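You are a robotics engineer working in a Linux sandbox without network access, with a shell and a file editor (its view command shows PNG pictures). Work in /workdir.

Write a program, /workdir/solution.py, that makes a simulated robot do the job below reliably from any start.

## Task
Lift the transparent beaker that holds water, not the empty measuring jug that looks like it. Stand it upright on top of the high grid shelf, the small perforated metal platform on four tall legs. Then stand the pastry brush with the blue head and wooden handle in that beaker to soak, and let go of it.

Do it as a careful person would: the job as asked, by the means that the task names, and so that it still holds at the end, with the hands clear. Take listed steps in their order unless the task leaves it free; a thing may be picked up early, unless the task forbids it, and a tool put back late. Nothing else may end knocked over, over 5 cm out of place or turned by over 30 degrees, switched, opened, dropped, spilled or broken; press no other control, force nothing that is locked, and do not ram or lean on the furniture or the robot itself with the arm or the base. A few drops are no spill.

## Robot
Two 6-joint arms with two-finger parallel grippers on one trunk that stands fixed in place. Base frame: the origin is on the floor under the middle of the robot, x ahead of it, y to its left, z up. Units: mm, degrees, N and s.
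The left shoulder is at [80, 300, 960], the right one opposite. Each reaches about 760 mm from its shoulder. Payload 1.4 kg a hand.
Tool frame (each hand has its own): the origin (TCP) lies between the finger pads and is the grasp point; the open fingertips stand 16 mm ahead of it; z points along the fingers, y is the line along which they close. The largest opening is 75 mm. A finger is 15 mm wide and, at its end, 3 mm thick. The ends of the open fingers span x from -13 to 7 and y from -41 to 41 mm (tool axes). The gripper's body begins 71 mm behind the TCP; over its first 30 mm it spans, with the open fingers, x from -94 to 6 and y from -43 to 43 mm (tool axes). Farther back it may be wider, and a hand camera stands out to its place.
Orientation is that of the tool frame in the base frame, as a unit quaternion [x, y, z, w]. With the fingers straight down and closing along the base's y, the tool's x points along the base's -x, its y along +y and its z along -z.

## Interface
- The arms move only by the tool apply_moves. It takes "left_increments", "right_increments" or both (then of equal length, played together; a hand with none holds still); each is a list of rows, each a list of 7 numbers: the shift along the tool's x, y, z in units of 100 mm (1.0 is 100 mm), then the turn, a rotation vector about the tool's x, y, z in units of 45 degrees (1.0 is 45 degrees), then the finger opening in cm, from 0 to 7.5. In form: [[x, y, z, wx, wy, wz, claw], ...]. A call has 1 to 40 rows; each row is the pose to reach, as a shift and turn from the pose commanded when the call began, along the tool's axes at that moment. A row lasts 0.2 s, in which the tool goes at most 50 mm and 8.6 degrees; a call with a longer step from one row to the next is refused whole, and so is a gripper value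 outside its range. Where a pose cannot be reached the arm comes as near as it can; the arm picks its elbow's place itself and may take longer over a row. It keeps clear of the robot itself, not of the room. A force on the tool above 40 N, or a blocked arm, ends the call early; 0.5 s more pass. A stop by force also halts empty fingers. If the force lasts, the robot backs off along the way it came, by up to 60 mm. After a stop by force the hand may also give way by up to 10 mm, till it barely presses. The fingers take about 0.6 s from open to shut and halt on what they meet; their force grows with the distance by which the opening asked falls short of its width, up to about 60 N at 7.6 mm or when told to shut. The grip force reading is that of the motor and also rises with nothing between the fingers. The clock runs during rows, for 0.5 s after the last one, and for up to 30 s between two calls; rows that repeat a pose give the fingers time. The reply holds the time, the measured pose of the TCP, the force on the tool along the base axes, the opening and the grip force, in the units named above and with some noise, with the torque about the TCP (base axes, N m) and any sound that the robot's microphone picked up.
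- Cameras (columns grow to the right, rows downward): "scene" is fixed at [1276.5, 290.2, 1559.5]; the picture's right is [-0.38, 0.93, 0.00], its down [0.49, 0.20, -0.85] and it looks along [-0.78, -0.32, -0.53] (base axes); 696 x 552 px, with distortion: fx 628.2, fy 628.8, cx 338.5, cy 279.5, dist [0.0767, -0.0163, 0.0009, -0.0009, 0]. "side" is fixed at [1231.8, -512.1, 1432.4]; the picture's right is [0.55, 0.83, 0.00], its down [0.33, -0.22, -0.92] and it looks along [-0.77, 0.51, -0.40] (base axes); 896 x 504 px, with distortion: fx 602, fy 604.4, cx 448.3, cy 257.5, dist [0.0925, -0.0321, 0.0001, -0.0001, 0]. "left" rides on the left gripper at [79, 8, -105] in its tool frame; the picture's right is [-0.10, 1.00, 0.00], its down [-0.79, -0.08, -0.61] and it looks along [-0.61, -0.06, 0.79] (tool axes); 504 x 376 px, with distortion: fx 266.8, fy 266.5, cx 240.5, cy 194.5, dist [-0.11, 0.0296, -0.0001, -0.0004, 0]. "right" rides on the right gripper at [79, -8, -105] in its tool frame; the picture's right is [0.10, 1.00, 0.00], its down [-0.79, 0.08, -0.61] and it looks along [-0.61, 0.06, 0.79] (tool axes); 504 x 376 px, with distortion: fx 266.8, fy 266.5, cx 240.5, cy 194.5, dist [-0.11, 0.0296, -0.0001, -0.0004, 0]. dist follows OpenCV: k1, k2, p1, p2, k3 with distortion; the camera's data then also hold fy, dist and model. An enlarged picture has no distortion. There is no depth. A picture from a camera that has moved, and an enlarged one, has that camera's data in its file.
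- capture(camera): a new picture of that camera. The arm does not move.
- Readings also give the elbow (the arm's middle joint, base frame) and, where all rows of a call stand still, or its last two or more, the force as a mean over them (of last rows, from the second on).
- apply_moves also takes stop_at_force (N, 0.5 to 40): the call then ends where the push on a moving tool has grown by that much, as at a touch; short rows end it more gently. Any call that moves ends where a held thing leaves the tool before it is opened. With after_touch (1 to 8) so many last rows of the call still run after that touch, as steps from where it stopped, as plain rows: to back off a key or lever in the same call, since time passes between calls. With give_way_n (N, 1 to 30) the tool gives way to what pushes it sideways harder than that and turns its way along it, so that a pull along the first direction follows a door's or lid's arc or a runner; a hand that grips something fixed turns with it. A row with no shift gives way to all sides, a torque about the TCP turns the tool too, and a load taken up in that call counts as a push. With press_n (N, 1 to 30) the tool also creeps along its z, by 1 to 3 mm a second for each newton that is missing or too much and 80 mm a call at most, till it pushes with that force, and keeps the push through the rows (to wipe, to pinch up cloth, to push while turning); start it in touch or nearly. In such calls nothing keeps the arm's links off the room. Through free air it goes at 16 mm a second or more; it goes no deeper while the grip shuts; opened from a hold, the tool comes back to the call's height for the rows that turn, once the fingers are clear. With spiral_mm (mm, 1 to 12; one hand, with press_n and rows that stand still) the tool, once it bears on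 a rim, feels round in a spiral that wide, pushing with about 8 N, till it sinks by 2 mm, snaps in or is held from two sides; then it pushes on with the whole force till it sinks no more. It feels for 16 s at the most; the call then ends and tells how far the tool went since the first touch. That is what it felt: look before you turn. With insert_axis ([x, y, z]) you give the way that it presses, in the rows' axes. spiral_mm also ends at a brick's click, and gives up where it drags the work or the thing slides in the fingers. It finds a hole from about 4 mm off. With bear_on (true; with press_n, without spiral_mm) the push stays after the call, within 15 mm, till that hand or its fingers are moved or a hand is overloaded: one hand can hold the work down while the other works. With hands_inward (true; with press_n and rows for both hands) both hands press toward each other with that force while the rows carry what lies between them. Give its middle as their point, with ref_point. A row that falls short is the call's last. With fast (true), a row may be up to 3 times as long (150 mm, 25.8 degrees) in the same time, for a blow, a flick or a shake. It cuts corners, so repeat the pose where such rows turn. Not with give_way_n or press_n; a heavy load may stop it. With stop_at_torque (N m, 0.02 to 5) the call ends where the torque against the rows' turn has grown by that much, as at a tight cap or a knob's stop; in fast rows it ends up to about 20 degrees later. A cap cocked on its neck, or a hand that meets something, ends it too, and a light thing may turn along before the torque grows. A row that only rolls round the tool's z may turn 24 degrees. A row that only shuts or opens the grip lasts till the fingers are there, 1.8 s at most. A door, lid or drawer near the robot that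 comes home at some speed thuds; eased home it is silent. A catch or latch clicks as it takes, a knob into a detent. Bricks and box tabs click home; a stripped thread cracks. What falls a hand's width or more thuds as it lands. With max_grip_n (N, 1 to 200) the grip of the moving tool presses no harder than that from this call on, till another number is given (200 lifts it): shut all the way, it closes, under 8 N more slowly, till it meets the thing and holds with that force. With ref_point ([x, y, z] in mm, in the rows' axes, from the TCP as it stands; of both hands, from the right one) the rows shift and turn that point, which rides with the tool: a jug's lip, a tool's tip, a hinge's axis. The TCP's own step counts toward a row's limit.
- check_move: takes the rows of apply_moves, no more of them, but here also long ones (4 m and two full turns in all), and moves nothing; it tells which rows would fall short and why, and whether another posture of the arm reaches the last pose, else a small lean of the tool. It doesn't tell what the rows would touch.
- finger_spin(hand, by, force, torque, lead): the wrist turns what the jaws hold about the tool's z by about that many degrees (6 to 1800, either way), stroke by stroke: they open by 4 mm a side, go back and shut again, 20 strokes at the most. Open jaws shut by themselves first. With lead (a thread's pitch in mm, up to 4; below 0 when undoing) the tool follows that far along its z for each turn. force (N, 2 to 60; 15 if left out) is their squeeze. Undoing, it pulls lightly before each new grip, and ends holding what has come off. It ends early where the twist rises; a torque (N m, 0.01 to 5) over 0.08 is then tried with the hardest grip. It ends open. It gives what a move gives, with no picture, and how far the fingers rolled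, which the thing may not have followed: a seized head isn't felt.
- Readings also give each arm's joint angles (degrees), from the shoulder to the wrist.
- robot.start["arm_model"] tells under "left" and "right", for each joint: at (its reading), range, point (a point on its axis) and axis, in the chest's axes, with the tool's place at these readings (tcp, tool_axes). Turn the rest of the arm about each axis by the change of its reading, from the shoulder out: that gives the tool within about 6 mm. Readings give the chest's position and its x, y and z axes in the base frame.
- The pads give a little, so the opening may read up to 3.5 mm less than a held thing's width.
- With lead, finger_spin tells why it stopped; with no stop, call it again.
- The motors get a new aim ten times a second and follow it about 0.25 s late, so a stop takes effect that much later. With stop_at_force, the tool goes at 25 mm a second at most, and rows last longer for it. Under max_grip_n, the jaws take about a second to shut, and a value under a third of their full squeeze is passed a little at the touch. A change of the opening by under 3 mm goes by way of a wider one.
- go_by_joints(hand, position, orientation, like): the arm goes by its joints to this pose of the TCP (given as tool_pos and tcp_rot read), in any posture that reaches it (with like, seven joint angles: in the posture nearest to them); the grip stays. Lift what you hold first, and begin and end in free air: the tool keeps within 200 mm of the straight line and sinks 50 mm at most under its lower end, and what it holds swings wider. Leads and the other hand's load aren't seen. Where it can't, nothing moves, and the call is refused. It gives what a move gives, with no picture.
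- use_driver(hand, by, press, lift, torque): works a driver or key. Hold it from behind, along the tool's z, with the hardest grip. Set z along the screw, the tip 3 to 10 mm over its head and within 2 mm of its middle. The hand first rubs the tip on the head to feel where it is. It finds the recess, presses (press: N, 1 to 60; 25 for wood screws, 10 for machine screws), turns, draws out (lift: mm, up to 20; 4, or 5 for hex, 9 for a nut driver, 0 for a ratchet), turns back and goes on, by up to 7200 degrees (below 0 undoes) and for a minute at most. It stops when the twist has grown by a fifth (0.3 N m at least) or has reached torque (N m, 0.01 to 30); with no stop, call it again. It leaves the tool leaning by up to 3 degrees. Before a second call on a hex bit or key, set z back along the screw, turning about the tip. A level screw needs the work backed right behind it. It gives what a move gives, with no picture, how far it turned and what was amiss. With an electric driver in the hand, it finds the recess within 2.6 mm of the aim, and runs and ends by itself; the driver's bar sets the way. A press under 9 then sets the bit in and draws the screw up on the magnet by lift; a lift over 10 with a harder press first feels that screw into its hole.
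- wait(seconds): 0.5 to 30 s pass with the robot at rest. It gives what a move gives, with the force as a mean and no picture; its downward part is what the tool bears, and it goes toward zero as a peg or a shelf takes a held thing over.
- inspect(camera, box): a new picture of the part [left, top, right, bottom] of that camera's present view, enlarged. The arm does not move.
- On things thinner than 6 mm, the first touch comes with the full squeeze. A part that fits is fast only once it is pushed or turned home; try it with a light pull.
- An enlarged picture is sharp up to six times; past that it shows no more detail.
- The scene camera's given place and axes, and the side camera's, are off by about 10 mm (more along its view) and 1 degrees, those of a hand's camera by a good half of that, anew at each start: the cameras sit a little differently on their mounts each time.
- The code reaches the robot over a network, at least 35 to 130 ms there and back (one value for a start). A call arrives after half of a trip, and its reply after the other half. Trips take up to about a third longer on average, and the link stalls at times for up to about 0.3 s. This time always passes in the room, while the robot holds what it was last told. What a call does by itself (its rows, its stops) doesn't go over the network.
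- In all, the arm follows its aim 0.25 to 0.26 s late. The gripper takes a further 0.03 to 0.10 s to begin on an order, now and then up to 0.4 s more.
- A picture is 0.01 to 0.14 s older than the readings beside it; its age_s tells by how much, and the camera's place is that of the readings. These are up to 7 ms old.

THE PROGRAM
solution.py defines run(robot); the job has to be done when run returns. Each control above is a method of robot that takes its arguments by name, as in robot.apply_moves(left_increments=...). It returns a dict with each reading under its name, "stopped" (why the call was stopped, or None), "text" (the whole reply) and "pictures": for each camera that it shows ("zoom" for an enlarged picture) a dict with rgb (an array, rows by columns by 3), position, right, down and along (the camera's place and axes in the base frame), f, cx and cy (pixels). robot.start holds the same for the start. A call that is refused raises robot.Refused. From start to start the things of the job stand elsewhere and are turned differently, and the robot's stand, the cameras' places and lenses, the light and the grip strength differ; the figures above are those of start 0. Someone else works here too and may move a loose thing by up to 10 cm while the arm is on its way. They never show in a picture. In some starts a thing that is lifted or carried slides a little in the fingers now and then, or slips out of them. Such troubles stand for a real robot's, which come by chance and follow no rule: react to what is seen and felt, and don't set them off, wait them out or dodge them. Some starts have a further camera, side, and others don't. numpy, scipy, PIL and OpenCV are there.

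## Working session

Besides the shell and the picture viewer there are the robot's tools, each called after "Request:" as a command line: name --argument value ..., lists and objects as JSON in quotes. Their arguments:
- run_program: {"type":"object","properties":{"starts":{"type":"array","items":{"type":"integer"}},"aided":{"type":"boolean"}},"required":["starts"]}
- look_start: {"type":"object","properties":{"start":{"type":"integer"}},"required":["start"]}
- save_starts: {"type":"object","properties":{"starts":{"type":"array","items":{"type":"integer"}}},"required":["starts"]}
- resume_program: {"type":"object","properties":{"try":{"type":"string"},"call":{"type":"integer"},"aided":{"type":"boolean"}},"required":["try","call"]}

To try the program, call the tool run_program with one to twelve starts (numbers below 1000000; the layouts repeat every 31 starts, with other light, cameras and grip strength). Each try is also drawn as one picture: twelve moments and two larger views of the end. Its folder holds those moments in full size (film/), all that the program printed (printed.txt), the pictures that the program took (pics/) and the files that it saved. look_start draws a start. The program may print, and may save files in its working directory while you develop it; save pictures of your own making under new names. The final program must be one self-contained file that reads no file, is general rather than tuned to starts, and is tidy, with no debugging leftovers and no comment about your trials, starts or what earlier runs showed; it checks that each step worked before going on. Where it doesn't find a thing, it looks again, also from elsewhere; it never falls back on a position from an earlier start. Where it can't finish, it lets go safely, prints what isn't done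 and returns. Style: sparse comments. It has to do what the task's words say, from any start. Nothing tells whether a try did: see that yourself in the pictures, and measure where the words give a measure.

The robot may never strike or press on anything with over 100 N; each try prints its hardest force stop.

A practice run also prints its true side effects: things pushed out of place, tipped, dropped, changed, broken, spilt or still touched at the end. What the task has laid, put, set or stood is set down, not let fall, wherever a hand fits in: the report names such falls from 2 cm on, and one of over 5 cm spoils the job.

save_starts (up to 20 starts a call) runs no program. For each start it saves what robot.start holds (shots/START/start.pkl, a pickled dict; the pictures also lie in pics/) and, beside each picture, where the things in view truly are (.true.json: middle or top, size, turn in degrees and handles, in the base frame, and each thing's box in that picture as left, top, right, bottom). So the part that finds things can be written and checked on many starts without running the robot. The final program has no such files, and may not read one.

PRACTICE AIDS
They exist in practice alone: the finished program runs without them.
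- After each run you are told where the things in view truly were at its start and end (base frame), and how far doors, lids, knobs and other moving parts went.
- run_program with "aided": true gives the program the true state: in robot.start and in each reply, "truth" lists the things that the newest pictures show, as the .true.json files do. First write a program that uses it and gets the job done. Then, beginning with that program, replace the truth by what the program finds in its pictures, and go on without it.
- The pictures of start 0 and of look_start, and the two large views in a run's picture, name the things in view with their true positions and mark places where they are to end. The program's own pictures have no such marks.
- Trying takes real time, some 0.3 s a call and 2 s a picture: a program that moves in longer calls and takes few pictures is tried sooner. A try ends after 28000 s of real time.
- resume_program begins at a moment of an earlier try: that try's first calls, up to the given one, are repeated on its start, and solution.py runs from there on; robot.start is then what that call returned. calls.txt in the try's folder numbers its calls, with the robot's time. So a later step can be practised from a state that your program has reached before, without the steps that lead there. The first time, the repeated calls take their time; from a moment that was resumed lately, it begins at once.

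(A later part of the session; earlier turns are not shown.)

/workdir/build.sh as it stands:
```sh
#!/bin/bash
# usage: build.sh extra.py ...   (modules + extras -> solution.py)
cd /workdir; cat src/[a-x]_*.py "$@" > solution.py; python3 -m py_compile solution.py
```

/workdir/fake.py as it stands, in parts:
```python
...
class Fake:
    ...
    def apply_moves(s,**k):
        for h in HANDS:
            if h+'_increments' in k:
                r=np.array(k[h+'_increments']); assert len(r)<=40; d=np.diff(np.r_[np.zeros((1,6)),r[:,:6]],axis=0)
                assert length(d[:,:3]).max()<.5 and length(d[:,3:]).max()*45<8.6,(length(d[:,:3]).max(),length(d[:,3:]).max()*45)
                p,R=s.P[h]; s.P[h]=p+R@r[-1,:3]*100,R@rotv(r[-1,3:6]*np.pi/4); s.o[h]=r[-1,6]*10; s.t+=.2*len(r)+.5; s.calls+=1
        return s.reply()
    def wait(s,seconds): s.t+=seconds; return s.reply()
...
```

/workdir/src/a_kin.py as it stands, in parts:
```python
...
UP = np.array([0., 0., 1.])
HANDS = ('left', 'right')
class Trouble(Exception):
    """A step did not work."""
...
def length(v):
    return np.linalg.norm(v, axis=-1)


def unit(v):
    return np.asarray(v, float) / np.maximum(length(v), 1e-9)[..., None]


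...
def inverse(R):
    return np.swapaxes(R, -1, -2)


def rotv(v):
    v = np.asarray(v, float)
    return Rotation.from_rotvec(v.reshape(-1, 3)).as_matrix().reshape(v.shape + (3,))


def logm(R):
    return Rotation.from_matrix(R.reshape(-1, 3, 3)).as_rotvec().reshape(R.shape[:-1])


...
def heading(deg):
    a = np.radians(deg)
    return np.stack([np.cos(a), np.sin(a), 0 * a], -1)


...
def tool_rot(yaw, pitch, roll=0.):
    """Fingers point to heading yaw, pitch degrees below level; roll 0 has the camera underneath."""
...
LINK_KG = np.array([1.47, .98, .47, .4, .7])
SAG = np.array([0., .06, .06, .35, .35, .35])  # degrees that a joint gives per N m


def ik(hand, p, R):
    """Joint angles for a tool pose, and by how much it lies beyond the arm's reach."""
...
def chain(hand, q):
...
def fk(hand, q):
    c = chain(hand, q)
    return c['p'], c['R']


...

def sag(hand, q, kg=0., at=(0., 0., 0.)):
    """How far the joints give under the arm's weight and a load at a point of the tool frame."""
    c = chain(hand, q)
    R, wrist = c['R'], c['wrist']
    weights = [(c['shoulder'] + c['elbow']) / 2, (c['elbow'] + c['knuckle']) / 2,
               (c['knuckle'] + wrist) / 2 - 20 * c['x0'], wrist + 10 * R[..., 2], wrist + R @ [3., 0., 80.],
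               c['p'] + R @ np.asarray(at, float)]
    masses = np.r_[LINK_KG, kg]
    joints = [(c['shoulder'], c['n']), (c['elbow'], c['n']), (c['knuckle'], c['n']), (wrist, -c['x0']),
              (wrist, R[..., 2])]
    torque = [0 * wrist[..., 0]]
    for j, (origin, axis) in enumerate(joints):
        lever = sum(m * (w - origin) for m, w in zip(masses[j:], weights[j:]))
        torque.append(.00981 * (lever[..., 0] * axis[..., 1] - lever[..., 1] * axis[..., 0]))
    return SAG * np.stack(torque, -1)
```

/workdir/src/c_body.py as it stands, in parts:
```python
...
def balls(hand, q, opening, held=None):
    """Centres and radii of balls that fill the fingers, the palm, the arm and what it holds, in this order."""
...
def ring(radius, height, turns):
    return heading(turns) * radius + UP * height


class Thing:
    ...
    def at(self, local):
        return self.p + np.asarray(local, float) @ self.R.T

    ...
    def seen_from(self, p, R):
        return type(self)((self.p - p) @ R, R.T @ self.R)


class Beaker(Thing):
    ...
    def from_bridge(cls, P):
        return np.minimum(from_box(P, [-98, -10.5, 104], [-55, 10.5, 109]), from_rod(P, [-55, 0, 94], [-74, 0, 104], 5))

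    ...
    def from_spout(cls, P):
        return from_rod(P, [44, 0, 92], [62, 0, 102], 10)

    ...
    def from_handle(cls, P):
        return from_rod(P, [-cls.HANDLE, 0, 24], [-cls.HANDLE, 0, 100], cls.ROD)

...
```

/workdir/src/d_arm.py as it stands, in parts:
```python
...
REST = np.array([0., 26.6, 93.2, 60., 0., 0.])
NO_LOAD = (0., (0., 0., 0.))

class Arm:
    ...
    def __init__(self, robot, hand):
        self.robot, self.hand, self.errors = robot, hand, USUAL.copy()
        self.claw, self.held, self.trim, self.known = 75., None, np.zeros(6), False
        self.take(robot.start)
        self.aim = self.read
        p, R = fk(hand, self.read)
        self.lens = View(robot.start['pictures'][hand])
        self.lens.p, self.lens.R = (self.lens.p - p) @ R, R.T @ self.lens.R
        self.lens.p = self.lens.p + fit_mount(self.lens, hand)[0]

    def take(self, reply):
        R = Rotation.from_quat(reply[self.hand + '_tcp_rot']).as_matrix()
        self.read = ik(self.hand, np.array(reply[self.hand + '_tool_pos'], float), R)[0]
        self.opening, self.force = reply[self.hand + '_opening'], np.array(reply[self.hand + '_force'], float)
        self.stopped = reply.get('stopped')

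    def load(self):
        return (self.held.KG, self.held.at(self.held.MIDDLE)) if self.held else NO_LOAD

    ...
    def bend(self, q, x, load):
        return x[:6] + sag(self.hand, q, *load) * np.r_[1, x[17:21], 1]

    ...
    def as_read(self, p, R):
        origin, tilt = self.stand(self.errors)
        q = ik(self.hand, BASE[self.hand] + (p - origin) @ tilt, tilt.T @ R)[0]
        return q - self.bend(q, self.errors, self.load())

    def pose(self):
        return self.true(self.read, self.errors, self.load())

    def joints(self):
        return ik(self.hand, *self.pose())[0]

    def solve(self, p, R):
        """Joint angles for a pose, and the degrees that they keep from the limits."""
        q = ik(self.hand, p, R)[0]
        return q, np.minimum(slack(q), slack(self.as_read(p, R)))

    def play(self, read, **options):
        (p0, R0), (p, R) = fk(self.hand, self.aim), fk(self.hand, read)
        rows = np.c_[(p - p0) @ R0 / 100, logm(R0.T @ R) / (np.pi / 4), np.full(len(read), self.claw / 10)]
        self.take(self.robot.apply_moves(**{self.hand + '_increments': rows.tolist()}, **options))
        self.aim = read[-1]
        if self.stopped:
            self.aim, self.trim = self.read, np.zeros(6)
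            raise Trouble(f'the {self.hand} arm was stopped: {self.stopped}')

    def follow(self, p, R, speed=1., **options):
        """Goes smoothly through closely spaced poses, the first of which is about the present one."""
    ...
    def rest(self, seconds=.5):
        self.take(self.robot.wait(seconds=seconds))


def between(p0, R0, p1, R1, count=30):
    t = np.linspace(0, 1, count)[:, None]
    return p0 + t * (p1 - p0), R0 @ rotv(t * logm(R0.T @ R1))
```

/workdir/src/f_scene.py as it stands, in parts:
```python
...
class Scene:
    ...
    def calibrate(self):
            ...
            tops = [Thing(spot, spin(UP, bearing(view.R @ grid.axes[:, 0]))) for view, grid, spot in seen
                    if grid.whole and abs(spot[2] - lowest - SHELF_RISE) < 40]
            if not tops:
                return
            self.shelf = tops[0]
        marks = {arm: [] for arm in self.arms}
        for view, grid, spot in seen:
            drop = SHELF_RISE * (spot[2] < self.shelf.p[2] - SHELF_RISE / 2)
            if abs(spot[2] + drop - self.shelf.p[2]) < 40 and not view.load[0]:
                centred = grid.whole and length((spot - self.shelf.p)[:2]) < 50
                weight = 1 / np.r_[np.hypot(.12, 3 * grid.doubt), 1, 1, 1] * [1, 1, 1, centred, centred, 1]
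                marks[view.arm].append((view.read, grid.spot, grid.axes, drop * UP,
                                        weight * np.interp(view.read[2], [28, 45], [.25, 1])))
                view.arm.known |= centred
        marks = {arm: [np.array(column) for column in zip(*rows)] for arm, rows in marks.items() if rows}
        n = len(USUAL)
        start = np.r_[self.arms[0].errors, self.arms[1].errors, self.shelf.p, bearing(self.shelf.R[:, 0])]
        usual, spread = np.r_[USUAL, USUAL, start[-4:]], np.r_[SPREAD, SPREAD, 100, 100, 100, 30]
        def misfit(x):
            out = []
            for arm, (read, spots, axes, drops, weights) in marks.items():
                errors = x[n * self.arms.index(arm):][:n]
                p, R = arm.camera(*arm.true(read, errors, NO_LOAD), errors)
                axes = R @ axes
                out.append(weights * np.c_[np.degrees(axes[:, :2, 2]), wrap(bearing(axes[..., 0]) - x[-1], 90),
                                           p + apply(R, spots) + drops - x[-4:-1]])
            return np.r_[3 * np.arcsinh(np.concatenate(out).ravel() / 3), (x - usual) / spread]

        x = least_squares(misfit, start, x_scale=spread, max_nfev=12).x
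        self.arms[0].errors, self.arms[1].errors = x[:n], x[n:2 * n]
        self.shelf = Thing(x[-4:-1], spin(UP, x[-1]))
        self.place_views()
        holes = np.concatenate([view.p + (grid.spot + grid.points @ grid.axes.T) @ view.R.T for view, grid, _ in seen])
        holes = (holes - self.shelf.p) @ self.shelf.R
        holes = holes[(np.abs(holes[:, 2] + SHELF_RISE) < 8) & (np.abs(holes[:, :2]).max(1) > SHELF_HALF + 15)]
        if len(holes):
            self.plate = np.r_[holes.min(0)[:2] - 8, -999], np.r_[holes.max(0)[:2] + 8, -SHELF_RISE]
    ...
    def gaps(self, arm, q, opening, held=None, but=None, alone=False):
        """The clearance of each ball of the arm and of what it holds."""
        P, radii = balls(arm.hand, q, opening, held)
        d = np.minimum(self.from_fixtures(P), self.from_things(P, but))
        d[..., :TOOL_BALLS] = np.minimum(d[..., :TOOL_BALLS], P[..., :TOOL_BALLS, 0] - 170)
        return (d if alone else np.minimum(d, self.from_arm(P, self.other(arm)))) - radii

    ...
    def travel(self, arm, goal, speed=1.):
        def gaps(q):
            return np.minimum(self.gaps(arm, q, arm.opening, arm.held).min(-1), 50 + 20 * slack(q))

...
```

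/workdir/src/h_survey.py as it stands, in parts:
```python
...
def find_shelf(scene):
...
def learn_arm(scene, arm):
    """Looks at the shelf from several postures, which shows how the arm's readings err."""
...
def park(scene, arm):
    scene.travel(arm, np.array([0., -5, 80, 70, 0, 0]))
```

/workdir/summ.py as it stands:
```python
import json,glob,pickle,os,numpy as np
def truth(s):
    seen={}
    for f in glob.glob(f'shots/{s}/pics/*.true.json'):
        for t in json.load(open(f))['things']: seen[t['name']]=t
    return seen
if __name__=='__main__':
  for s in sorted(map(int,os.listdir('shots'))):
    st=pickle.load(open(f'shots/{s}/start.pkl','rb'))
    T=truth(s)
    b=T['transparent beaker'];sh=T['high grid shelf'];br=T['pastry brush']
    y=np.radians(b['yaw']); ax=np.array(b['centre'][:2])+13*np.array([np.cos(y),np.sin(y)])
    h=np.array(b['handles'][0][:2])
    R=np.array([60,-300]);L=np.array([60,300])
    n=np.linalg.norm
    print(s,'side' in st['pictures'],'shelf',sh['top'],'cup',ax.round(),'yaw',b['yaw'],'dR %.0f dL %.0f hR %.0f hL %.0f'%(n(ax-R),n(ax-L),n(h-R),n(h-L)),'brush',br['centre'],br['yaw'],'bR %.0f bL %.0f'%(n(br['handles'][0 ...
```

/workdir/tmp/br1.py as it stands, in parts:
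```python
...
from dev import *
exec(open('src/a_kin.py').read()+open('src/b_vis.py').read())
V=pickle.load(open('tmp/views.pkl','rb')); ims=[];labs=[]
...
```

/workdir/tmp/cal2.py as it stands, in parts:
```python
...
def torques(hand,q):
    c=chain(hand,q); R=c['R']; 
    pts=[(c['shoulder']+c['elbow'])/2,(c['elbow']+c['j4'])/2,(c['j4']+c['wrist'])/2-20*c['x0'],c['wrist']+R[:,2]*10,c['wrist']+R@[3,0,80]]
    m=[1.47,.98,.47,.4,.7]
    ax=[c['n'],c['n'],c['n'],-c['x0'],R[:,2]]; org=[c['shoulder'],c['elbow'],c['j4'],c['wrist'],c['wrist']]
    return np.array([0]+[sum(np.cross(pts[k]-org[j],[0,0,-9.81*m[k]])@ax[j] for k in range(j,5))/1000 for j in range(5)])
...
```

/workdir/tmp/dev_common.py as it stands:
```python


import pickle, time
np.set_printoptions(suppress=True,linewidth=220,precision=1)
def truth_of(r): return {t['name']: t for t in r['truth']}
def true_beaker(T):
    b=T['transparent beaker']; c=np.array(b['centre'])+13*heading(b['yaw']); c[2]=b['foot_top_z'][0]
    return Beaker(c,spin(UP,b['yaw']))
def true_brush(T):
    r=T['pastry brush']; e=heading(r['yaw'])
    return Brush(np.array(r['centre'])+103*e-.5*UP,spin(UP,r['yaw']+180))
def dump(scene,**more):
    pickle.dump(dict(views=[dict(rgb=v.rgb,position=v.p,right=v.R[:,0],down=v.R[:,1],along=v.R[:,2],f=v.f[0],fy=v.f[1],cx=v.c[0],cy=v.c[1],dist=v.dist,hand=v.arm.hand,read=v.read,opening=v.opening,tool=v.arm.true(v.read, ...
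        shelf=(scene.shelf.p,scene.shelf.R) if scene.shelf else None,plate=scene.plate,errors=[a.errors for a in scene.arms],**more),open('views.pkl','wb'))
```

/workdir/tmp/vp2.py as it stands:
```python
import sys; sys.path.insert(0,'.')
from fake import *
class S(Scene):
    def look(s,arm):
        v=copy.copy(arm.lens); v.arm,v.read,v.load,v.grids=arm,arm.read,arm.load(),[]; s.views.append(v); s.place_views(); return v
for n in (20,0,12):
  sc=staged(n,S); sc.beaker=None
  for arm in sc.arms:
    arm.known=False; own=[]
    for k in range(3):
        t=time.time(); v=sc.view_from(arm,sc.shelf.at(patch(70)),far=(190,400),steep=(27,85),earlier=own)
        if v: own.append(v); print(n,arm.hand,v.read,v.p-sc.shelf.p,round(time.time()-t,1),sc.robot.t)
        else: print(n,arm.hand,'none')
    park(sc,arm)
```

```bash
cd /workdir && python3 - <<'E'
s=open('src/f_scene.py').read()
s=s.replace("if abs(spot[2] + drop - self.shelf.p[2]) < 40 and not view.load[0]:","if abs(spot[2] + drop - self.shelf.p[2]) < 70 and not view.load[0]:")
s=s.replace("length((spot - self.shelf.p)[:2]) < 50","length((spot - self.shelf.p)[:2]) < 90")
s=s.replace("return np.r_[3 * np.arcsinh(np.concatenate(out).ravel() / 3), (x - usual) / spread]","return np.r_[np.concatenate(out).ravel(), (x - usual) / spread]")
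s=s.replace("x = least_squares(misfit, start, x_scale=spread, max_nfev=12).x","x = least_squares(misfit, start, x_scale=spread, loss='soft_l1', f_scale=2.5, ftol=1e-4, max_nfev=30).x")
open('src/f_scene.py','w').write(s)
E
cat > tmp/test_fr.py <<'E'
def run(robot):
    sc=Scene(robot); log=[]; rng=np.random.default_rng(1)
    for arm in sc.arms:
        sg=1 if arm.hand=='left' else -1
        park(sc,arm)
        for k,q0 in enumerate(([20*sg,45,45,15,10,0],[10*sg,10,95,0,-30,40])):
            q0=np.array(q0,float); arm.follow(*fk(arm.hand,np.linspace(arm.joints(),q0,40))); a0=arm.aim.copy()
            for d in np.r_[np.arange(1,8),np.arange(6,-8,-1),np.arange(-6,3)]*.4:
                arm.play(arm.aim+(a0+d-arm.aim)*np.array([[.5],[1],[1]])); log.append((arm.hand,k,'stair',arm.aim.copy(),arm.read.copy(),arm.force))
            for n in range(14):
                q=q0+rng.uniform(-1,1,6)*[8,6,8,12,12,12]
                arm.follow(*fk(arm.hand,np.linspace(arm.joints(),q,30)),speed=.5 if n%2 else 1.); log.append((arm.hand,k,'move',arm.aim.copy(),arm.read.copy(),arm.force))
                if n%4==0: arm.rest(3); log.append((arm.hand,k,'rest',arm.aim.copy(),arm.read.copy(),arm.force))
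    pickle.dump(log,open('fr.pkl','wb'))
E
./build.sh tmp/dev_common.py tmp/test_fr.py; python3 - <<'E'
import sys; sys.path.insert(0,'/workdir')
from fake import *
for q0 in ([20,45,45,15,10,0],[10,10,95,0,-30,40]): print(fk('left',np.array(q0,float))[0], balls('left',np.array(q0,float)+[0,6,8,12,0,0],75)[0].min(0))
E
```

```text
[ 680.   556.5 1102.6] [165.6 338.4 921.9]
[ 596.   334.7 1121.8] [111.9 269.1 951.9]
```

```bash
cd /workdir && sed -i 's/\[20\*sg,45,45,15,10,0\]/[-8+8*sg,40,45,15,0,0]/' tmp/test_fr.py && ./build.sh tmp/dev_common.py tmp/test_fr.py
```

```text
(no output)
```

Request:
run_program --starts '[12,28,3]' --aided true

```text
start 12: the program ran to its end; ended at 462 s after 198 calls; force stops 0; side effects: none; picture: runs/012_start12/film.png
truly, at the start (base frame, mm): transparent beaker middle [687.0, 45.0, 928.0], turned 0.0 degrees; high grid shelf top [581.0, -152.0, 1041.0], turned 0.0 degrees; pastry brush middle [617.0, 230.0, 866.0], turned 75.0 degrees; beaker top [700.0, 45.0, 877.0], turned 0.0 degrees; measuring cup middle [707.0, 396.0, 877.0], turned 0.0 degrees; measuring cup middle [771.0, 208.0, 875.0], turned 63.0 degrees; measuring cup middle [778.0, 213.0, 882.0], turned 63.0 degrees
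truly, at the end (base frame, mm): transparent beaker middle [687.0, 45.0, 928.0], turned 0.0 degrees; high grid shelf top [581.0, -152.0, 1041.0], turned 0.0 degrees; pastry brush middle [617.0, 230.0, 866.0], turned 75.0 degrees; beaker top [700.0, 45.0, 877.0], turned 0.0 degrees; measuring cup middle [707.0, 396.0, 877.0], turned 0.0 degrees; measuring cup middle [778.0, 213.0, 882.0], turned 63.0 degrees; measuring cup middle [771.0, 208.0, 875.0], turned 63.0 degrees; wax paper box lid middle [722.0, 620.0, 919.0], turned to 18.6 degrees (shut 0.0, open 130.0); wax paper box middle [719.0, 632.0, 886.0], turned 18.0 degrees; screwdriver middle [908.0, 275.0, 928.0], turned 0.0 degrees
truly, parts that move: wax paper box lid turns from 0 (shut) to 130 (open) degrees: 18.6 at the start, 18.6 to 18.6 on the way, 18.6 at the end

start 28: the program ran to its end; ended at 461 s after 198 calls; force stops 0; side effects: none; picture: runs/012_start28/film.png
truly, at the start (base frame, mm): transparent beaker middle [781.0, 43.0, 928.0], turned 15.0 degrees; high grid shelf top [631.0, -152.0, 1041.0], turned 0.0 degrees; pastry brush middle [567.0, 183.0, 866.0], turned -103.0 degrees; beaker top [794.0, 46.0, 877.0], turned 15.0 degrees; measuring cup middle [757.0, 396.0, 877.0], turned 0.0 degrees; measuring cup middle [821.0, 208.0, 875.0], turned 63.0 degrees; measuring cup middle [828.0, 213.0, 882.0], turned 63.0 degrees
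truly, at the end (base frame, mm): transparent beaker middle [781.0, 43.0, 928.0], turned 15.0 degrees; high grid shelf top [631.0, -152.0, 1041.0], turned 0.0 degrees; pastry brush middle [567.0, 183.0, 866.0], turned -103.0 degrees; beaker top [794.0, 46.0, 877.0], turned 15.0 degrees; measuring cup middle [757.0, 396.0, 877.0], turned 0.0 degrees; measuring cup middle [828.0, 213.0, 882.0], turned 63.0 degrees; measuring cup middle [821.0, 208.0, 875.0], turned 63.0 degrees; wax paper box lid middle [772.0, 620.0, 919.0], turned to 18.6 degrees (shut 0.0, open 130.0); wax paper box middle [769.0, 632.0, 886.0], turned 18.0 degrees; screwdriver middle [958.0, 275.0, 928.0], turned 0.0 degrees
truly, parts that move: wax paper box lid turns from 0 (shut) to 130 (open) degrees: 18.6 at the start, 18.6 to 18.6 on the way, 18.6 at the end

start 3: the program ran to its end; ended at 481 s after 198 calls; force stops 0; side effects: none; picture: runs/012_start3/film.png
truly, at the start (base frame, mm): transparent beaker middle [675.0, 23.0, 928.0], turned -100.0 degrees; high grid shelf top [581.0, -152.0, 1041.0], turned 0.0 degrees; pastry brush middle [553.0, 108.0, 866.0], turned -81.0 degrees; beaker top [673.0, 10.0, 877.0], turned -100.0 degrees; measuring cup middle [707.0, 396.0, 877.0], turned 0.0 degrees; measuring cup middle [771.0, 208.0, 875.0], turned 63.0 degrees; measuring cup middle [778.0, 213.0, 882.0], turned 63.0 degrees
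truly, at the end (base frame, mm): transparent beaker middle [675.0, 23.0, 928.0], turned -100.0 degrees; high grid shelf top [581.0, -152.0, 1041.0], turned 0.0 degrees; pastry brush middle [553.0, 108.0, 866.0], turned -81.0 degrees; beaker top [673.0, 10.0, 877.0], turned -100.0 degrees; measuring cup middle [707.0, 396.0, 877.0], turned 0.0 degrees; measuring cup middle [778.0, 213.0, 882.0], turned 63.0 degrees; measuring cup middle [771.0, 208.0, 875.0], turned 63.0 degrees; wax paper box lid middle [722.0, 620.0, 919.0], turned to 18.6 degrees (shut 0.0, open 130.0); wax paper box middle [719.0, 632.0, 886.0], turned 18.0 degrees; screwdriver middle [908.0, 275.0, 928.0], turned 0.0 degrees
truly, parts that move: wax paper box lid turns from 0 (shut) to 130 (open) degrees: 18.6 at the start, 18.6 to 18.6 on the way, 18.6 at the end
```

```bash
cd /workdir && cat > tmp/fr2.py <<'E'
import sys; sys.path.insert(0,'.')
from fake import *
np.set_printoptions(precision=2)
for s in (12,28,3):
    log=pickle.load(open(f'runs/012_start{s}/fr.pkl','rb'))
    for hand in HANDS:
      for k in (0,1):
        L=[l for l in log if l[0]==hand and l[1]==k]
        S=[l for l in L if l[2]=='stair']; A=np.array([l[3] for l in S]); Q=np.array([l[4] for l in S]); E=A-Q
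        if s==12 and hand=='right' and k==0: print(np.c_[A[:,0]-A[0,0],Q-Q[0],E,[l[5] for l in S]])
        up=E[[4,5,6,27,28,29]].mean(0); dn=E[15:21].mean(0)
        M=[l for l in L if l[2]=='move']; A=np.array([l[3] for l in M]); Q=np.array([l[4] for l in M]); d=np.diff(A,axis=0); e=(A-Q)[1:]; out=[]
        for j in range(6):
            ok=np.abs(d[:,j])>2.5; X=np.c_[np.sign(d[ok,j]),np.ones(ok.sum())]; x=np.linalg.lstsq(X,e[ok,j],rcond=None)[0]; out.append('%5.2f %5.2f (%.2f)'%(*x,np.std(e[ok,j]-X@x)))
        print(s,hand[0],k,'band',(up-dn)/2,'mid',(up+dn)/2,'  ',' | '.join(out))
        R=[np.abs(L[i][4]-L[i-1][4]).max() for i in range(len(L)) if L[i][2]=='rest']; print('      creep',np.array(R))
E
python3 tmp/fr2.py
```

```text
12 l 0 band [ 0.2   0.88 -0.18  0.37  0.17  0.36] mid [ 0.02 -0.13 -0.06  0.02 -0.02  0.02]     0.24  0.01 (0.05) |  0.89 -0.29 (0.18) |  0.12  0.22 (0.48) |  0.57 -0.18 (0.16) |  0.33  0.05 (0.15) |  0.28  0.01 (0.15)
      creep [0.06 0.03 0.1  0.04]
12 l 1 band [0.22 0.59 0.46 0.13 0.21 0.29] mid [ 0.02 -0.18 -0.09  0.03 -0.03  0.04]     0.17  0.05 (0.06) |  0.61 -0.13 (0.16) |  0.43  0.09 (0.35) |  0.48 -0.05 (0.20) |  0.11 -0.13 (0.13) |  0.36 -0.02 (0.14)
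      creep [0.04 0.12 0.29 0.22]
[[ 0.    0.    0.    0.    0.    0.    0.    0.09  0.49  0.61 -0.58  0.13  0.37 -3.2   1.1  -0.7 ]
 [ 0.4   0.23  0.09  1.41 -0.73  0.22  0.3   0.26  0.8  -0.41  0.55  0.31  0.47 -3.9   0.4  -0.2 ]
 [ 0.8   0.61  0.92  1.29  0.07  0.97  1.13  0.28  0.37  0.12  0.14 -0.04  0.04  6.4  -3.1   3.9 ]
 [ 1.2   0.97  1.22  1.61  0.3   1.12  1.36  0.32  0.47  0.2   0.32  0.21  0.21  0.7   0.3   1.6 ]
 [ 1.6   1.45  1.43  2.33  0.64  1.52  1.85  0.24  0.66 -0.12  0.38  0.2   0.12  0.5  -1.1   1.1 ]
 [ 2.    1.89  1.87  2.55  1.24  1.88  2.27  0.2   0.62  0.06  0.18  0.25  0.1  -7.9   1.4  -1.7 ]
 [ 2.4   2.16  1.91  3.93  0.85  2.38  2.51  0.33  0.98 -0.92  0.97  0.14  0.26  1.1  -0.5   1.2 ]
 [ 2.    2.01  2.11  3.12  1.45  2.28  2.42  0.08  0.38 -0.51 -0.03 -0.15 -0.05 -3.7   1.1  -1.4 ]
 [ 1.6   1.84  2.22  2.59  1.11  1.93  2.22 -0.15 -0.13 -0.38 -0.09 -0.2  -0.25  0.4   0.1   0.5 ]
 [ 1.2   1.41  2.19  1.59  1.05  1.5   2.04 -0.12 -0.5   0.22 -0.43 -0.18 -0.47  3.4  -0.3   1.3 ]
 [ 0.8   1.06  1.97  2.11  0.05  1.21  1.56 -0.17 -0.68 -0.71  0.17 -0.28 -0.38 -6.8   1.1  -4.8 ]
 [ 0.4   0.63  1.48  1.8  -0.68  0.78  1.11 -0.14 -0.59 -0.79  0.5  -0.26 -0.33 -5.    0.6  -4.2 ]
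 [ 0.    0.19  1.55  0.83 -0.36  0.46  0.93 -0.1  -1.06 -0.22 -0.22 -0.34 -0.56 -0.7   0.1  -2.1 ]
 [-0.4  -0.17  1.04  0.63 -0.73 -0.13  0.36 -0.14 -0.95 -0.42 -0.25 -0.14 -0.39  1.3   0.3  -1.9 ]
 [-0.8  -0.65  0.72 -0.44 -0.55 -0.5  -0.14 -0.06 -1.03  0.25 -0.83 -0.17 -0.29  1.2  -0.3  -1.  ]
 [-1.2  -1.02 -0.23  0.46 -2.12 -0.7  -0.51 -0.09 -0.48 -1.05  0.34 -0.37 -0.32  5.4  -2.1   1.8 ]
 [-1.6  -1.36 -0.42 -0.94 -1.83 -1.11 -0.9  -0.15 -0.69 -0.06 -0.35 -0.36 -0.33  4.8  -1.2   1.8 ]
 [-2.   -1.86 -0.65 -0.92 -2.17 -1.46 -1.32 -0.05 -0.86 -0.47 -0.41 -0.41 -0.31  2.3   0.5  -0.4 ]
 [-2.4  -2.31 -1.02 -1.72 -2.39 -1.8  -1.63  0.   -0.89 -0.07 -0.59 -0.47 -0.4   9.4  -2.6   3.5 ]
 [-2.8  -2.64 -1.71 -1.59 -3.55 -2.29 -2.04 -0.07 -0.6  -0.6   0.17 -0.39 -0.39  3.3   0.4  -1.  ]
 [-3.2  -2.91 -1.92 -2.63 -3.27 -2.9  -2.31 -0.2  -0.79  0.04 -0.51 -0.17 -0.52 -0.2   0.9  -1.3 ]
 [-2.8  -2.73 -2.   -2.28 -3.46 -2.82 -2.4   0.02 -0.31  0.09  0.08  0.15 -0.03  5.8  -1.4   2.9 ]
 [-2.4  -2.6  -2.24 -0.54 -4.03 -2.4  -2.28  0.29  0.33 -1.25  1.05  0.13  0.26  0.4  -0.9  -0.3 ]
 [-2.   -2.26 -2.04 -0.67 -3.43 -1.85 -1.81  0.35  0.53 -0.72  0.85 -0.02  0.18 -7.4   1.3  -4.3 ]
 [-1.6  -1.84 -1.93 -0.68 -2.6  -1.55 -1.69  0.33  0.82 -0.31  0.42  0.07  0.46  1.5  -0.8   1.7 ]
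 [-1.2  -1.52 -1.48 -0.65 -2.13 -1.01 -1.01  0.41  0.77  0.06  0.35 -0.06  0.18  0.1   0.1   0.6 ]
 [-0.8  -1.04 -1.33  0.32 -2.2  -0.84 -0.64  0.33  1.02 -0.51  0.82  0.17  0.21 -0.2  -0.4   1.6 ]
 [-0.4  -0.64 -0.78  0.29 -1.6  -0.33 -0.23  0.33  0.87 -0.08  0.62  0.06  0.2  -2.1  -0.1   1.2 ]
 [ 0.   -0.24 -0.39  0.8  -1.13  0.1   0.07  0.33  0.88 -0.19  0.55  0.03  0.3  -1.1   0.4   0.8 ]
 [ 0.4   0.18  0.46  0.48  0.31  0.54  0.78  0.31  0.43  0.53 -0.49 -0.02 -0.01 -6.4   1.7  -3.8 ]]
12 r 0 band [0.19 0.73 0.12 0.3  0.24 0.27] mid [ 0.1   0.01 -0.25  0.07 -0.13 -0.11]     0.19  0.10 (0.05) |  0.66 -0.19 (0.27) | -0.07  0.01 (0.43) |  0.24 -0.11 (0.30) |  0.36 -0.07 (0.13) |  0.31 -0.09 (0.08)
      creep [0.41 0.09 0.11 0.18]
12 r 1 band [0.13 0.63 0.39 0.35 0.28 0.35] mid [ 0.2  -0.14 -0.06 -0.09 -0.19 -0.06]     0.25  0.10 (0.08) |  0.56 -0.13 (0.11) |  0.41 -0.01 (0.10) |  0.24  0.02 (0.30) |  0.44 -0.13 (0.17) |  0.38 -0.06 (0.15)
      creep [0.08 0.13 0.02 0.27]
28 l 0 band [ 0.2   0.75 -0.01  0.28  0.15  0.29] mid [-0.1  -0.23  0.27 -0.12  0.13  0.01]     0.24 -0.08 (0.07) |  0.74 -0.30 (0.18) | -0.00  0.22 (0.37) |  0.44 -0.11 (0.28) |  0.23  0.06 (0.13) |  0.25  0.09 (0.12)
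      creep [0.09 0.06 0.07 0.09]
28 l 1 band [0.25 0.61 0.29 0.36 0.19 0.26] mid [-0.12 -0.22  0.08  0.02  0.08  0.12]     0.23 -0.08 (0.07) |  0.62 -0.26 (0.06) |  0.35  0.15 (0.18) |  0.45 -0.09 (0.26) |  0.29  0.06 (0.14) |  0.34  0.11 (0.10)
      creep [0.04 0.14 0.19 0.07]
28 r 0 band [0.25 0.79 0.07 0.26 0.16 0.31] mid [ 0.08 -0.13 -0.07 -0.04 -0.11 -0.09]     0.24  0.08 (0.03) |  0.76 -0.33 (0.24) | -0.28 -0.07 (0.65) |  0.28 -0.08 (0.43) |  0.30 -0.15 (0.13) |  0.32 -0.10 (0.10)
      creep [0.2  0.08 0.04 0.33]
28 r 1 band [0.24 0.69 0.3  0.31 0.13 0.25] mid [ 0.07 -0.19  0.   -0.11 -0.05 -0.1 ]     0.25  0.07 (0.07) |  0.64 -0.20 (0.08) |  0.34  0.09 (0.21) |  0.53 -0.05 (0.15) |  0.35 -0.13 (0.19) |  0.37 -0.09 (0.19)
      creep [0.15 0.05 0.02 0.18]
3 l 0 band [ 0.18  0.95 -0.12  0.54  0.16  0.27] mid [-0.06 -0.11 -0.01 -0.1   0.06  0.14]     0.16 -0.06 (0.07) |  0.79 -0.06 (0.15) |  0.16 -0.15 (0.31) |  0.48 -0.02 (0.35) |  0.39  0.08 (0.21) |  0.25  0.08 (0.12)
      creep [0.03 0.19 0.11 0.24]
3 l 1 band [0.19 0.62 0.42 0.26 0.23 0.23] mid [-0.07 -0.1  -0.11 -0.06  0.09  0.08]     0.23 -0.06 (0.07) |  0.64 -0.09 (0.08) |  0.45  0.02 (0.16) |  0.51 -0.10 (0.22) |  0.29  0.10 (0.17) |  0.37  0.07 (0.08)
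      creep [0.06 0.19 0.04 0.11]
3 r 0 band [0.23 0.84 0.08 0.3  0.28 0.37] mid [-0.   -0.16 -0.18 -0.01 -0.08  0.01]     0.26 -0.05 (0.04) |  0.64 -0.42 (0.26) | -0.06  0.41 (0.35) |  0.29 -0.28 (0.26) |  0.44  0.10 (0.16) |  0.41  0.04 (0.10)
      creep [0.11 0.14 0.13 0.29]
3 r 1 band [0.25 0.69 0.35 0.34 0.2  0.35] mid [ 0.04 -0.24 -0.03 -0.09 -0.06 -0.01]     0.25 -0.00 (0.09) |  0.62 -0.20 (0.07) |  0.46 -0.00 (0.18) |  0.49 -0.07 (0.24) |  0.34  0.07 (0.25) |  0.38  0.07 (0.15)
      creep [0.12 0.1  0.04 0.03]
```

```bash
cd /workdir && python3 - <<'E'
s=open('src/a_kin.py').read()
a=s.index("def sag(")
s=s[:a]+'''def torques(hand, q, kg=0., at=(0., 0., 0.), links=LINK_KG):
    """What the arm's weight and a load at a point of the tool frame put on the joints, in N m."""
    c = chain(hand, q)
    R, wrist = c['R'], c['wrist']
    weights = [(c['shoulder'] + c['elbow']) / 2, (c['elbow'] + c['knuckle']) / 2,
               (c['knuckle'] + wrist) / 2 - 20 * c['x0'], wrist + 10 * R[..., 2], wrist + R @ [3., 0., 80.],
               c['p'] + R @ np.asarray(at, float)]
    masses = np.r_[links, kg]
    joints = [(c['shoulder'], c['n']), (c['elbow'], c['n']), (c['knuckle'], c['n']), (wrist, -c['x0']),
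              (wrist, R[..., 2])]
    out = [0 * wrist[..., 0]]
    for j, (origin, axis) in enumerate(joints):
        lever = sum(m * (w - origin) for m, w in zip(masses[j:], weights[j:]))
        out.append(.00981 * (lever[..., 0] * axis[..., 1] - lever[..., 1] * axis[..., 0]))
    return np.stack(out, -1)
'''
s=s.replace("SAG = np.array([0., .06, .06, .35, .35, .35])  # degrees that a joint gives per N m\n","")
open('src/a_kin.py','w').write(s)
s=open('src/d_arm.py').read()
s=s.replace("NO_LOAD =","""SAG = np.array([0., .06, .06, .35, .35, .35])  # degrees per N m that the readings do not show
GIVE = np.array([0., .7, .7, 1.4, 1.4, 1.4])  # degrees per N m of load that they do show
DRAG = np.array([.22, .68, .38, .38, .28, .28])  # degrees by which friction holds a joint back
NO_LOAD =""")
s=s.replace("sag(self.hand, q, *load) * np.r_","SAG * torques(self.hand, q, *load) * np.r_")
s=s.replace("        self.aim = self.read\n        p, R = fk","        self.aim = self.want = self.read\n        self.way = np.zeros(6)\n        p, R = fk")
a=s.index("    def play("); b=s.index("def between")
s=s[:a]+'''    def send(self, aims, **options):
        (p0, R0), (p, R) = fk(self.hand, self.aim), fk(self.hand, aims)
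        rows = np.c_[(p - p0) @ R0 / 100, logm(R0.T @ R) / (np.pi / 4), np.full(len(aims), self.claw / 10)]
        self.take(self.robot.apply_moves(**{self.hand + '_increments': rows.tolist()}, **options))
        self.aim = aims[-1]
        if self.stopped:
            self.aim = self.want = self.read
            self.trim, self.way = np.zeros(6), np.zeros(6)
            raise Trouble(f'the {self.hand} arm was stopped: {self.stopped}')

    def lead(self, read):
        """How far ahead of a posture the motors must aim to hold it."""
        return self.trim + DRAG * self.way - GIVE * torques(self.hand, read, *self.load(), 0 * LINK_KG)

    def play(self, reads):
        aims, extra = [], self.aim - self.want - self.lead(self.want)
        for k, read in enumerate(reads):
            self.way = np.clip(self.way + np.clip((read - self.want) / .08, -1, 1), -1, 1)
            self.want = read
            aims.append(read + self.lead(read) + extra * max(0, 1 - (k + 1) / min(6, len(reads) - 2)))
        self.send(np.array(aims))

    def follow(self, p, R, speed=1.):
        """Goes smoothly through closely spaced poses, the first of which is about the present one."""
        read = self.as_read(p, R)
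        read += (self.want - read[0]) * np.linspace(1, 0, len(read))[:, None]
        lag = np.abs(np.diff(ik(self.hand, p, R)[0] - read, axis=0)).max(1)
        p, R = fk(self.hand, read)
        times = np.max([np.abs(np.diff(read, axis=0)).max(1) / 20, length(np.diff(p, axis=0)) / 100, lag / 3,
                        np.degrees(length(logm(inverse(R[:-1]) @ R[1:]))) / 17], 0) / speed + 1e-4
        clock = np.r_[0, np.cumsum(times)]
        parts = int(clock[-1] / 4.7) + 1
        for k in range(parts):
            u = np.linspace(0, 1, int(7.5 * clock[-1] / parts) + 3)[1:]
            u = np.r_[u, [1] * (3 if k == parts - 1 else 0)]
            when = (k + u * u * (3 - 2 * u)) * clock[-1] / parts
            self.play(np.stack([np.interp(when, clock, joint) for joint in read.T], 1))

    def line(self, p, R, speed=.5):
        self.follow(*between(*self.pose(), p, R), speed)

    def settle(self, p, R, within=1.):
        """Takes out the error at which the soft joints come to rest."""
        for _ in range(5):
            now, turned = self.pose()
            if length(now - p) < within and np.degrees(length(logm(turned.T @ R))) < .6 * within:
                break
            self.want = self.as_read(p, R)
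            short = self.want - self.read
            self.way = np.clip(self.way + short / .15, -1, 1)
            self.trim = np.clip(self.trim + .8 * short, -3, 3)
            self.play(np.array([self.want] * 5))

    def grip(self, opening, force=200.):
        self.claw = opening
        self.send(np.array([self.aim] * 7), max_grip_n=force)

    def rest(self, seconds=.5):
        self.take(self.robot.wait(seconds=seconds))


'''+s[b:]
open('src/d_arm.py','w').write(s)
E
cat > tmp/test_rim.py <<'E'
def rim(az,way,pitch,L):
    R=rotv(heading(az+90)*np.radians(6.2))@tool_rot(az+90*way,pitch)
    depth=L*np.tan(np.radians(pitch))
    tip=ring(52.5,110-depth,az)+heading(az+90*way)*15
    return tip-R@[6,0,16],R
def run(robot):
    sc=Scene(robot); T=truth_of(robot.start)
    find_shelf(sc); print('shelf',sc.shelf.p,len(sc.views))
    for arm in sc.arms[::-1]:
        learn_arm(sc,arm); park(sc,arm); print(arm.hand,len(sc.views),arm.errors,sc.shelf.p,T['high grid shelf']['top'])
    off=sc.shelf.p-T['high grid shelf']['top']
    def show(tag):
        r=robot.capture(camera='scene'); T.update(truth_of(r)); b=T['transparent beaker']
        print('   ',tag,*[b[k] for k in ('centre','yaw','tilt','foot_top_z')],T.get('beaker',{}).get('top'),'tcp',arm.pose()[0]-off,'open',arm.opening,'F',arm.force,'trim',arm.trim,flush=True)
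        c=true_beaker(T); c.p+=off; return c
    arm=sc.arms[1]
    try:
      for pitch,L in ((25,42),(20,36),(15,40),(15,28),(10,40)):
        c=sc.beaker=show('before'); sc.brush=true_brush(T)
        best=None
        for az in np.arange(0,360,5.):
          for way in (-1,1):
            p,R=rim(az,way,pitch,L); p,R=c.at(p),c.R@R; q,free=arm.solve(p,R); P,r=balls(arm.hand,q,24); Lc=(P-c.p)@c.R
            g=sc.gaps(arm,q,24,but=c).min(); f=(np.min([c.from_spout(Lc),c.from_bridge(Lc),c.from_handle(Lc)],0)-r).min()
            s=min(free,g/2,f*2)
            if best is None or s>best[0]: best=s,p,R,q,az,way
        s,p,R,q,az,way=best; print('pitch',pitch,L,'az',az,way,'score',s,q)
        if s<1: continue
        back=unit(R[:,2]*[1,1,0]); pre=p+UP*(L*np.tan(np.radians(pitch))+18)-25*back
        arm.grip(24.); sc.travel(arm,arm.solve(pre,R)[0]); e=arm.pose()[0]-pre; arm.settle(pre,R); print('    rest error',e,'settled',arm.pose()[0]-pre)
        arm.line(p+UP*3,R,.3); e=arm.pose()[0]-p-3*UP; arm.settle(p,R); print('    line',e,'settled',arm.pose()[0]-p)
        arm.grip(0.); show('shut'); arm.held=c.seen_from(p,R); sc.beaker=None
        up=p+UP*30-15*back; arm.line(up,R,.2); e=arm.pose()[0]-up; arm.settle(up,R,1.5); print('    lift',e,'settled',arm.pose()[0]-up,'torque',torques(arm.hand,arm.read,*arm.load(),0*LINK_KG)*10); show('lifted')
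        arm.line(up+UP*10-30*back,R,.8); arm.line(up,R,.8); arm.rest(8); show('moved')
        arm.line(p,R,.2); show('down'); arm.held=None; arm.trim*=0; arm.line(p-3*UP,R,.2); arm.grip(24.); show('open'); arm.line(pre,R,.3); print('    out',arm.pose()[0]-pre)
    finally:
        dump(sc,T=T)
E
./build.sh tmp/dev_common.py tmp/test_rim.py; python3 tmp/vp2.py | tail -3
```

```text
12 right [  9.6  23.3  56.   62.3  20.1 -61.1] [ -87.6 -154.6   99.5] 0.3 81.1
12 right [12.8 16.  68.5 42.4 11.6 69.8] [-163.7   53.8  139.1] 0.3 96.0
12 right [-17.9   9.7 103.8  22.3  63.4  96.4] [-189.8 -134.5  136.4] 0.2 103.8
```

Request:
run_program --starts '[29]' --aided true

```text
start 29: the program crashed; ended at 174 s after 52 calls; force stops 0; side effects: none; picture: runs/013_start29/film.png
truly, at the start (base frame, mm): transparent beaker middle [692.0, -32.0, 928.0], turned 159.0 degrees; high grid shelf top [581.0, -202.0, 1041.0], turned 0.0 degrees; pastry brush middle [582.0, 187.0, 866.0], turned 76.0 degrees; beaker top [680.0, -27.0, 877.0], turned 159.0 degrees; measuring cup middle [707.0, 346.0, 877.0], turned 0.0 degrees; measuring cup middle [771.0, 158.0, 875.0], turned 63.0 degrees; measuring cup middle [778.0, 163.0, 882.0], turned 63.0 degrees; wax paper box lid middle [722.0, 570.0, 919.0], turned to 18.6 degrees (shut 0.0, open 130.0); wax paper box middle [719.0, 582.0, 886.0], turned 18.0 degrees; wax paper roll middle [718.0, 584.0, 883.0], turned 18.0 degrees
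truly, at the end (base frame, mm): transparent beaker middle [680.0, -26.0, 928.0], turned 161.0 degrees; high grid shelf top [581.0, -202.0, 1041.0], turned 0.0 degrees; pastry brush middle [582.0, 187.0, 866.0], turned 76.0 degrees; measuring cup middle [778.0, 163.0, 882.0], turned 63.0 degrees; measuring cup middle [771.0, 158.0, 875.0], turned 63.0 degrees; screwdriver middle [908.0, 225.0, 928.0], turned 0.0 degrees; measuring cup middle [707.0, 346.0, 877.0], turned 0.0 degrees
truly, parts that move: wax paper box lid turns from 0 (shut) to 130 (open) degrees: 18.6 at the start, 18.6 to 18.6 on the way, 18.6 at the end
shelf [ 583.3 -205.2 1039.4] 1
right 5 [ 0.1 -0.5  0.2  0.4  1.4 -0.1  1.3 -1.6 -2.   0.  -0.9 -0.5 -0.2  1.1 -0.4 -0.4  0.3  0.8  0.9  0.7  1.5] [ 580.1 -201.5 1042.6] [581.0, -202.0, 1041.0]
left 8 [-0.   0.   0.3 -3.   0.9 -3.2  0.7 -0.7 -1.9  0.1 -1.2  0.6 -0.1  0.8 -0.2 -0.9  0.1  0.9  0.9  0.7  1.4] [ 580.9 -202.5 1042.2] [581.0, -202.0, 1041.0]
    before [692.0, -32.0, 928.0] 159.0 0 [873.0, 983.0] [680.0, -27.0, 877.0] tcp [ 380.  -300.8 1124.5] open 0.0 F [ 0.3  1.6 -1.1] trim [0. 0. 0. 0. 0. 0.]
pitch 25 42 az 320.0 -1 score 14.078137941204588 [29.3 51.1 54.6  9.2 -2.9 -5.5]
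    rest error [-0.4 -1.2 -1.9] settled [0.6 0.1 0.5]
    line [ 0.3 -0.4  0.4] settled [-0.3  0.1 -0.9]
    shut [690.0, -31.0, 928.0] 157.0 1 [872.0, 985.0] [680.0, -27.0, 877.0] tcp [656.4  20.8 975.8] open 7.3 F [ 1.9  0.9 -0.6] trim [ 0.1 -0.4  0.2 -0.2  0.2  0.1]
Traceback (most recent call last):
  File "solution.py", line 857, in run
    up=p+UP*30-15*back; arm.line(up,R,.2); e=arm.pose()[0]-up; arm.settle(up,R,1.5); print('    lift',e,'settled',arm.pose()[0]-up,'torque',torques(arm.hand,arm.read,*arm.load(),0*LINK_KG)*10); show('lifted')
                        ~~~~~~~~^^^^^^^^^
  File "solution.py", line 574, in line
    self.follow(*between(*self.pose(), p, R), speed)
    ~~~~~~~~~~~^^^^^^^^^^^^^^^^^^^^^^^^^^^^^^^^^^^^^
  File "solution.py", line 571, in follow
    self.play(np.stack([np.interp(when, clock, joint) for joint in read.T], 1))
    ~~~~~~~~~^^^^^^^^^^^^^^^^^^^^^^^^^^^^^^^^^^^^^^^^^^^^^^^^^^^^^^^^^^^^^^^^^^
  File "solution.py", line 555, in play
    self.send(np.array(aims))
    ~~~~~~~~~^^^^^^^^^^^^^^^^
  File "solution.py", line 543, in send
    raise Trouble(f'the {self.hand} arm was stopped: {self.stopped}')
<run_path>.Trouble: the right arm was stopped: stopped in row 13 (right hand): the held thing left the tool; the commanded pose is now the measured one
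```

```bash
cd /workdir; cut -c1-200 runs/013_start29/printed.txt
```

```text
shelf [ 583.3 -205.2 1039.4] 1
right 5 [ 0.1 -0.5  0.2  0.4  1.4 -0.1  1.3 -1.6 -2.   0.  -0.9 -0.5 -0.2  1.1 -0.4 -0.4  0.3  0.8  0.9  0.7  1.5] [ 580.1 -201.5 1042.6] [581.0, -202.0, 1041.0]
left 8 [-0.   0.   0.3 -3.   0.9 -3.2  0.7 -0.7 -1.9  0.1 -1.2  0.6 -0.1  0.8 -0.2 -0.9  0.1  0.9  0.9  0.7  1.4] [ 580.9 -202.5 1042.2] [581.0, -202.0, 1041.0]
    before [692.0, -32.0, 928.0] 159.0 0 [873.0, 983.0] [680.0, -27.0, 877.0] tcp [ 380.  -300.8 1124.5] open 0.0 F [ 0.3  1.6 -1.1] trim [0. 0. 0. 0. 0. 0.]
pitch 25 42 az 320.0 -1 score 14.078137941204588 [29.3 51.1 54.6  9.2 -2.9 -5.5]
    rest error [-0.4 -1.2 -1.9] settled [0.6 0.1 0.5]
    line [ 0.3 -0.4  0.4] settled [-0.3  0.1 -0.9]
    shut [690.0, -31.0, 928.0] 157.0 1 [872.0, 985.0] [680.0, -27.0, 877.0] tcp [656.4  20.8 975.8] open 7.3 F [ 1.9  0.9 -0.6] trim [ 0.1 -0.4  0.2 -0.2  0.2  0.1]
Traceback (most recent call last):
  File "solution.py", line 857, in run
    up=p+UP*30-15*back; arm.line(up,R,.2); e=arm.pose()[0]-up; arm.settle(up,R,1.5); print('    lift',e,'settled',arm.pose()[0]-up,'torque',torques(arm.hand,arm.read,*arm.load(),0*LINK_KG)*10); show('
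                        ~~~~~~~~^^^^^^^^^
  File "solution.py", line 574, in line
    self.follow(*between(*self.pose(), p, R), speed)
    ~~~~~~~~~~~^^^^^^^^^^^^^^^^^^^^^^^^^^^^^^^^^^^^^
  File "solution.py", line 571, in follow
    self.play(np.stack([np.interp(when, clock, joint) for joint in read.T], 1))
    ~~~~~~~~~^^^^^^^^^^^^^^^^^^^^^^^^^^^^^^^^^^^^^^^^^^^^^^^^^^^^^^^^^^^^^^^^^^
  File "solution.py", line 555, in play
    self.send(np.array(aims))
    ~~~~~~~~~^^^^^^^^^^^^^^^^
  File "solution.py", line 543, in send
    raise Trouble(f'the {self.hand} arm was stopped: {self.stopped}')
<run_path>.Trouble: the right arm was stopped: stopped in row 13 (right hand): the held thing left the tool; the commanded pose is now the measured one
```

```bash
cd /workdir && python3 - <<'E'
s=open('tmp/test_rim.py').read()
s=s.replace("((25,42),(20,36),(15,40),(15,28),(10,40))","((25,42),(25,42),(20,40),(15,40),(15,28),(10,40),(30,45))")
a=s.index("        up=p+UP*30"); b=s.index("        arm.line(p,R,.2); show('down')")
s=s[:a]+"        try:\n"+''.join('  '+l+'\n' for l in s[a:b].splitlines())+"""        except Trouble as t:
          print('    !!',t); arm.held=None; show('lost'); arm.grip(24.); arm.line(pre,R,.3); continue
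"""+s[b:]
s=s.replace("    for arm in sc.arms[::-1]:","    for arm in sc.arms[1:]:")
open('tmp/test_rim.py','w').write(s)
E
./build.sh tmp/dev_common.py tmp/test_rim.py
```

```text
(no output)
```

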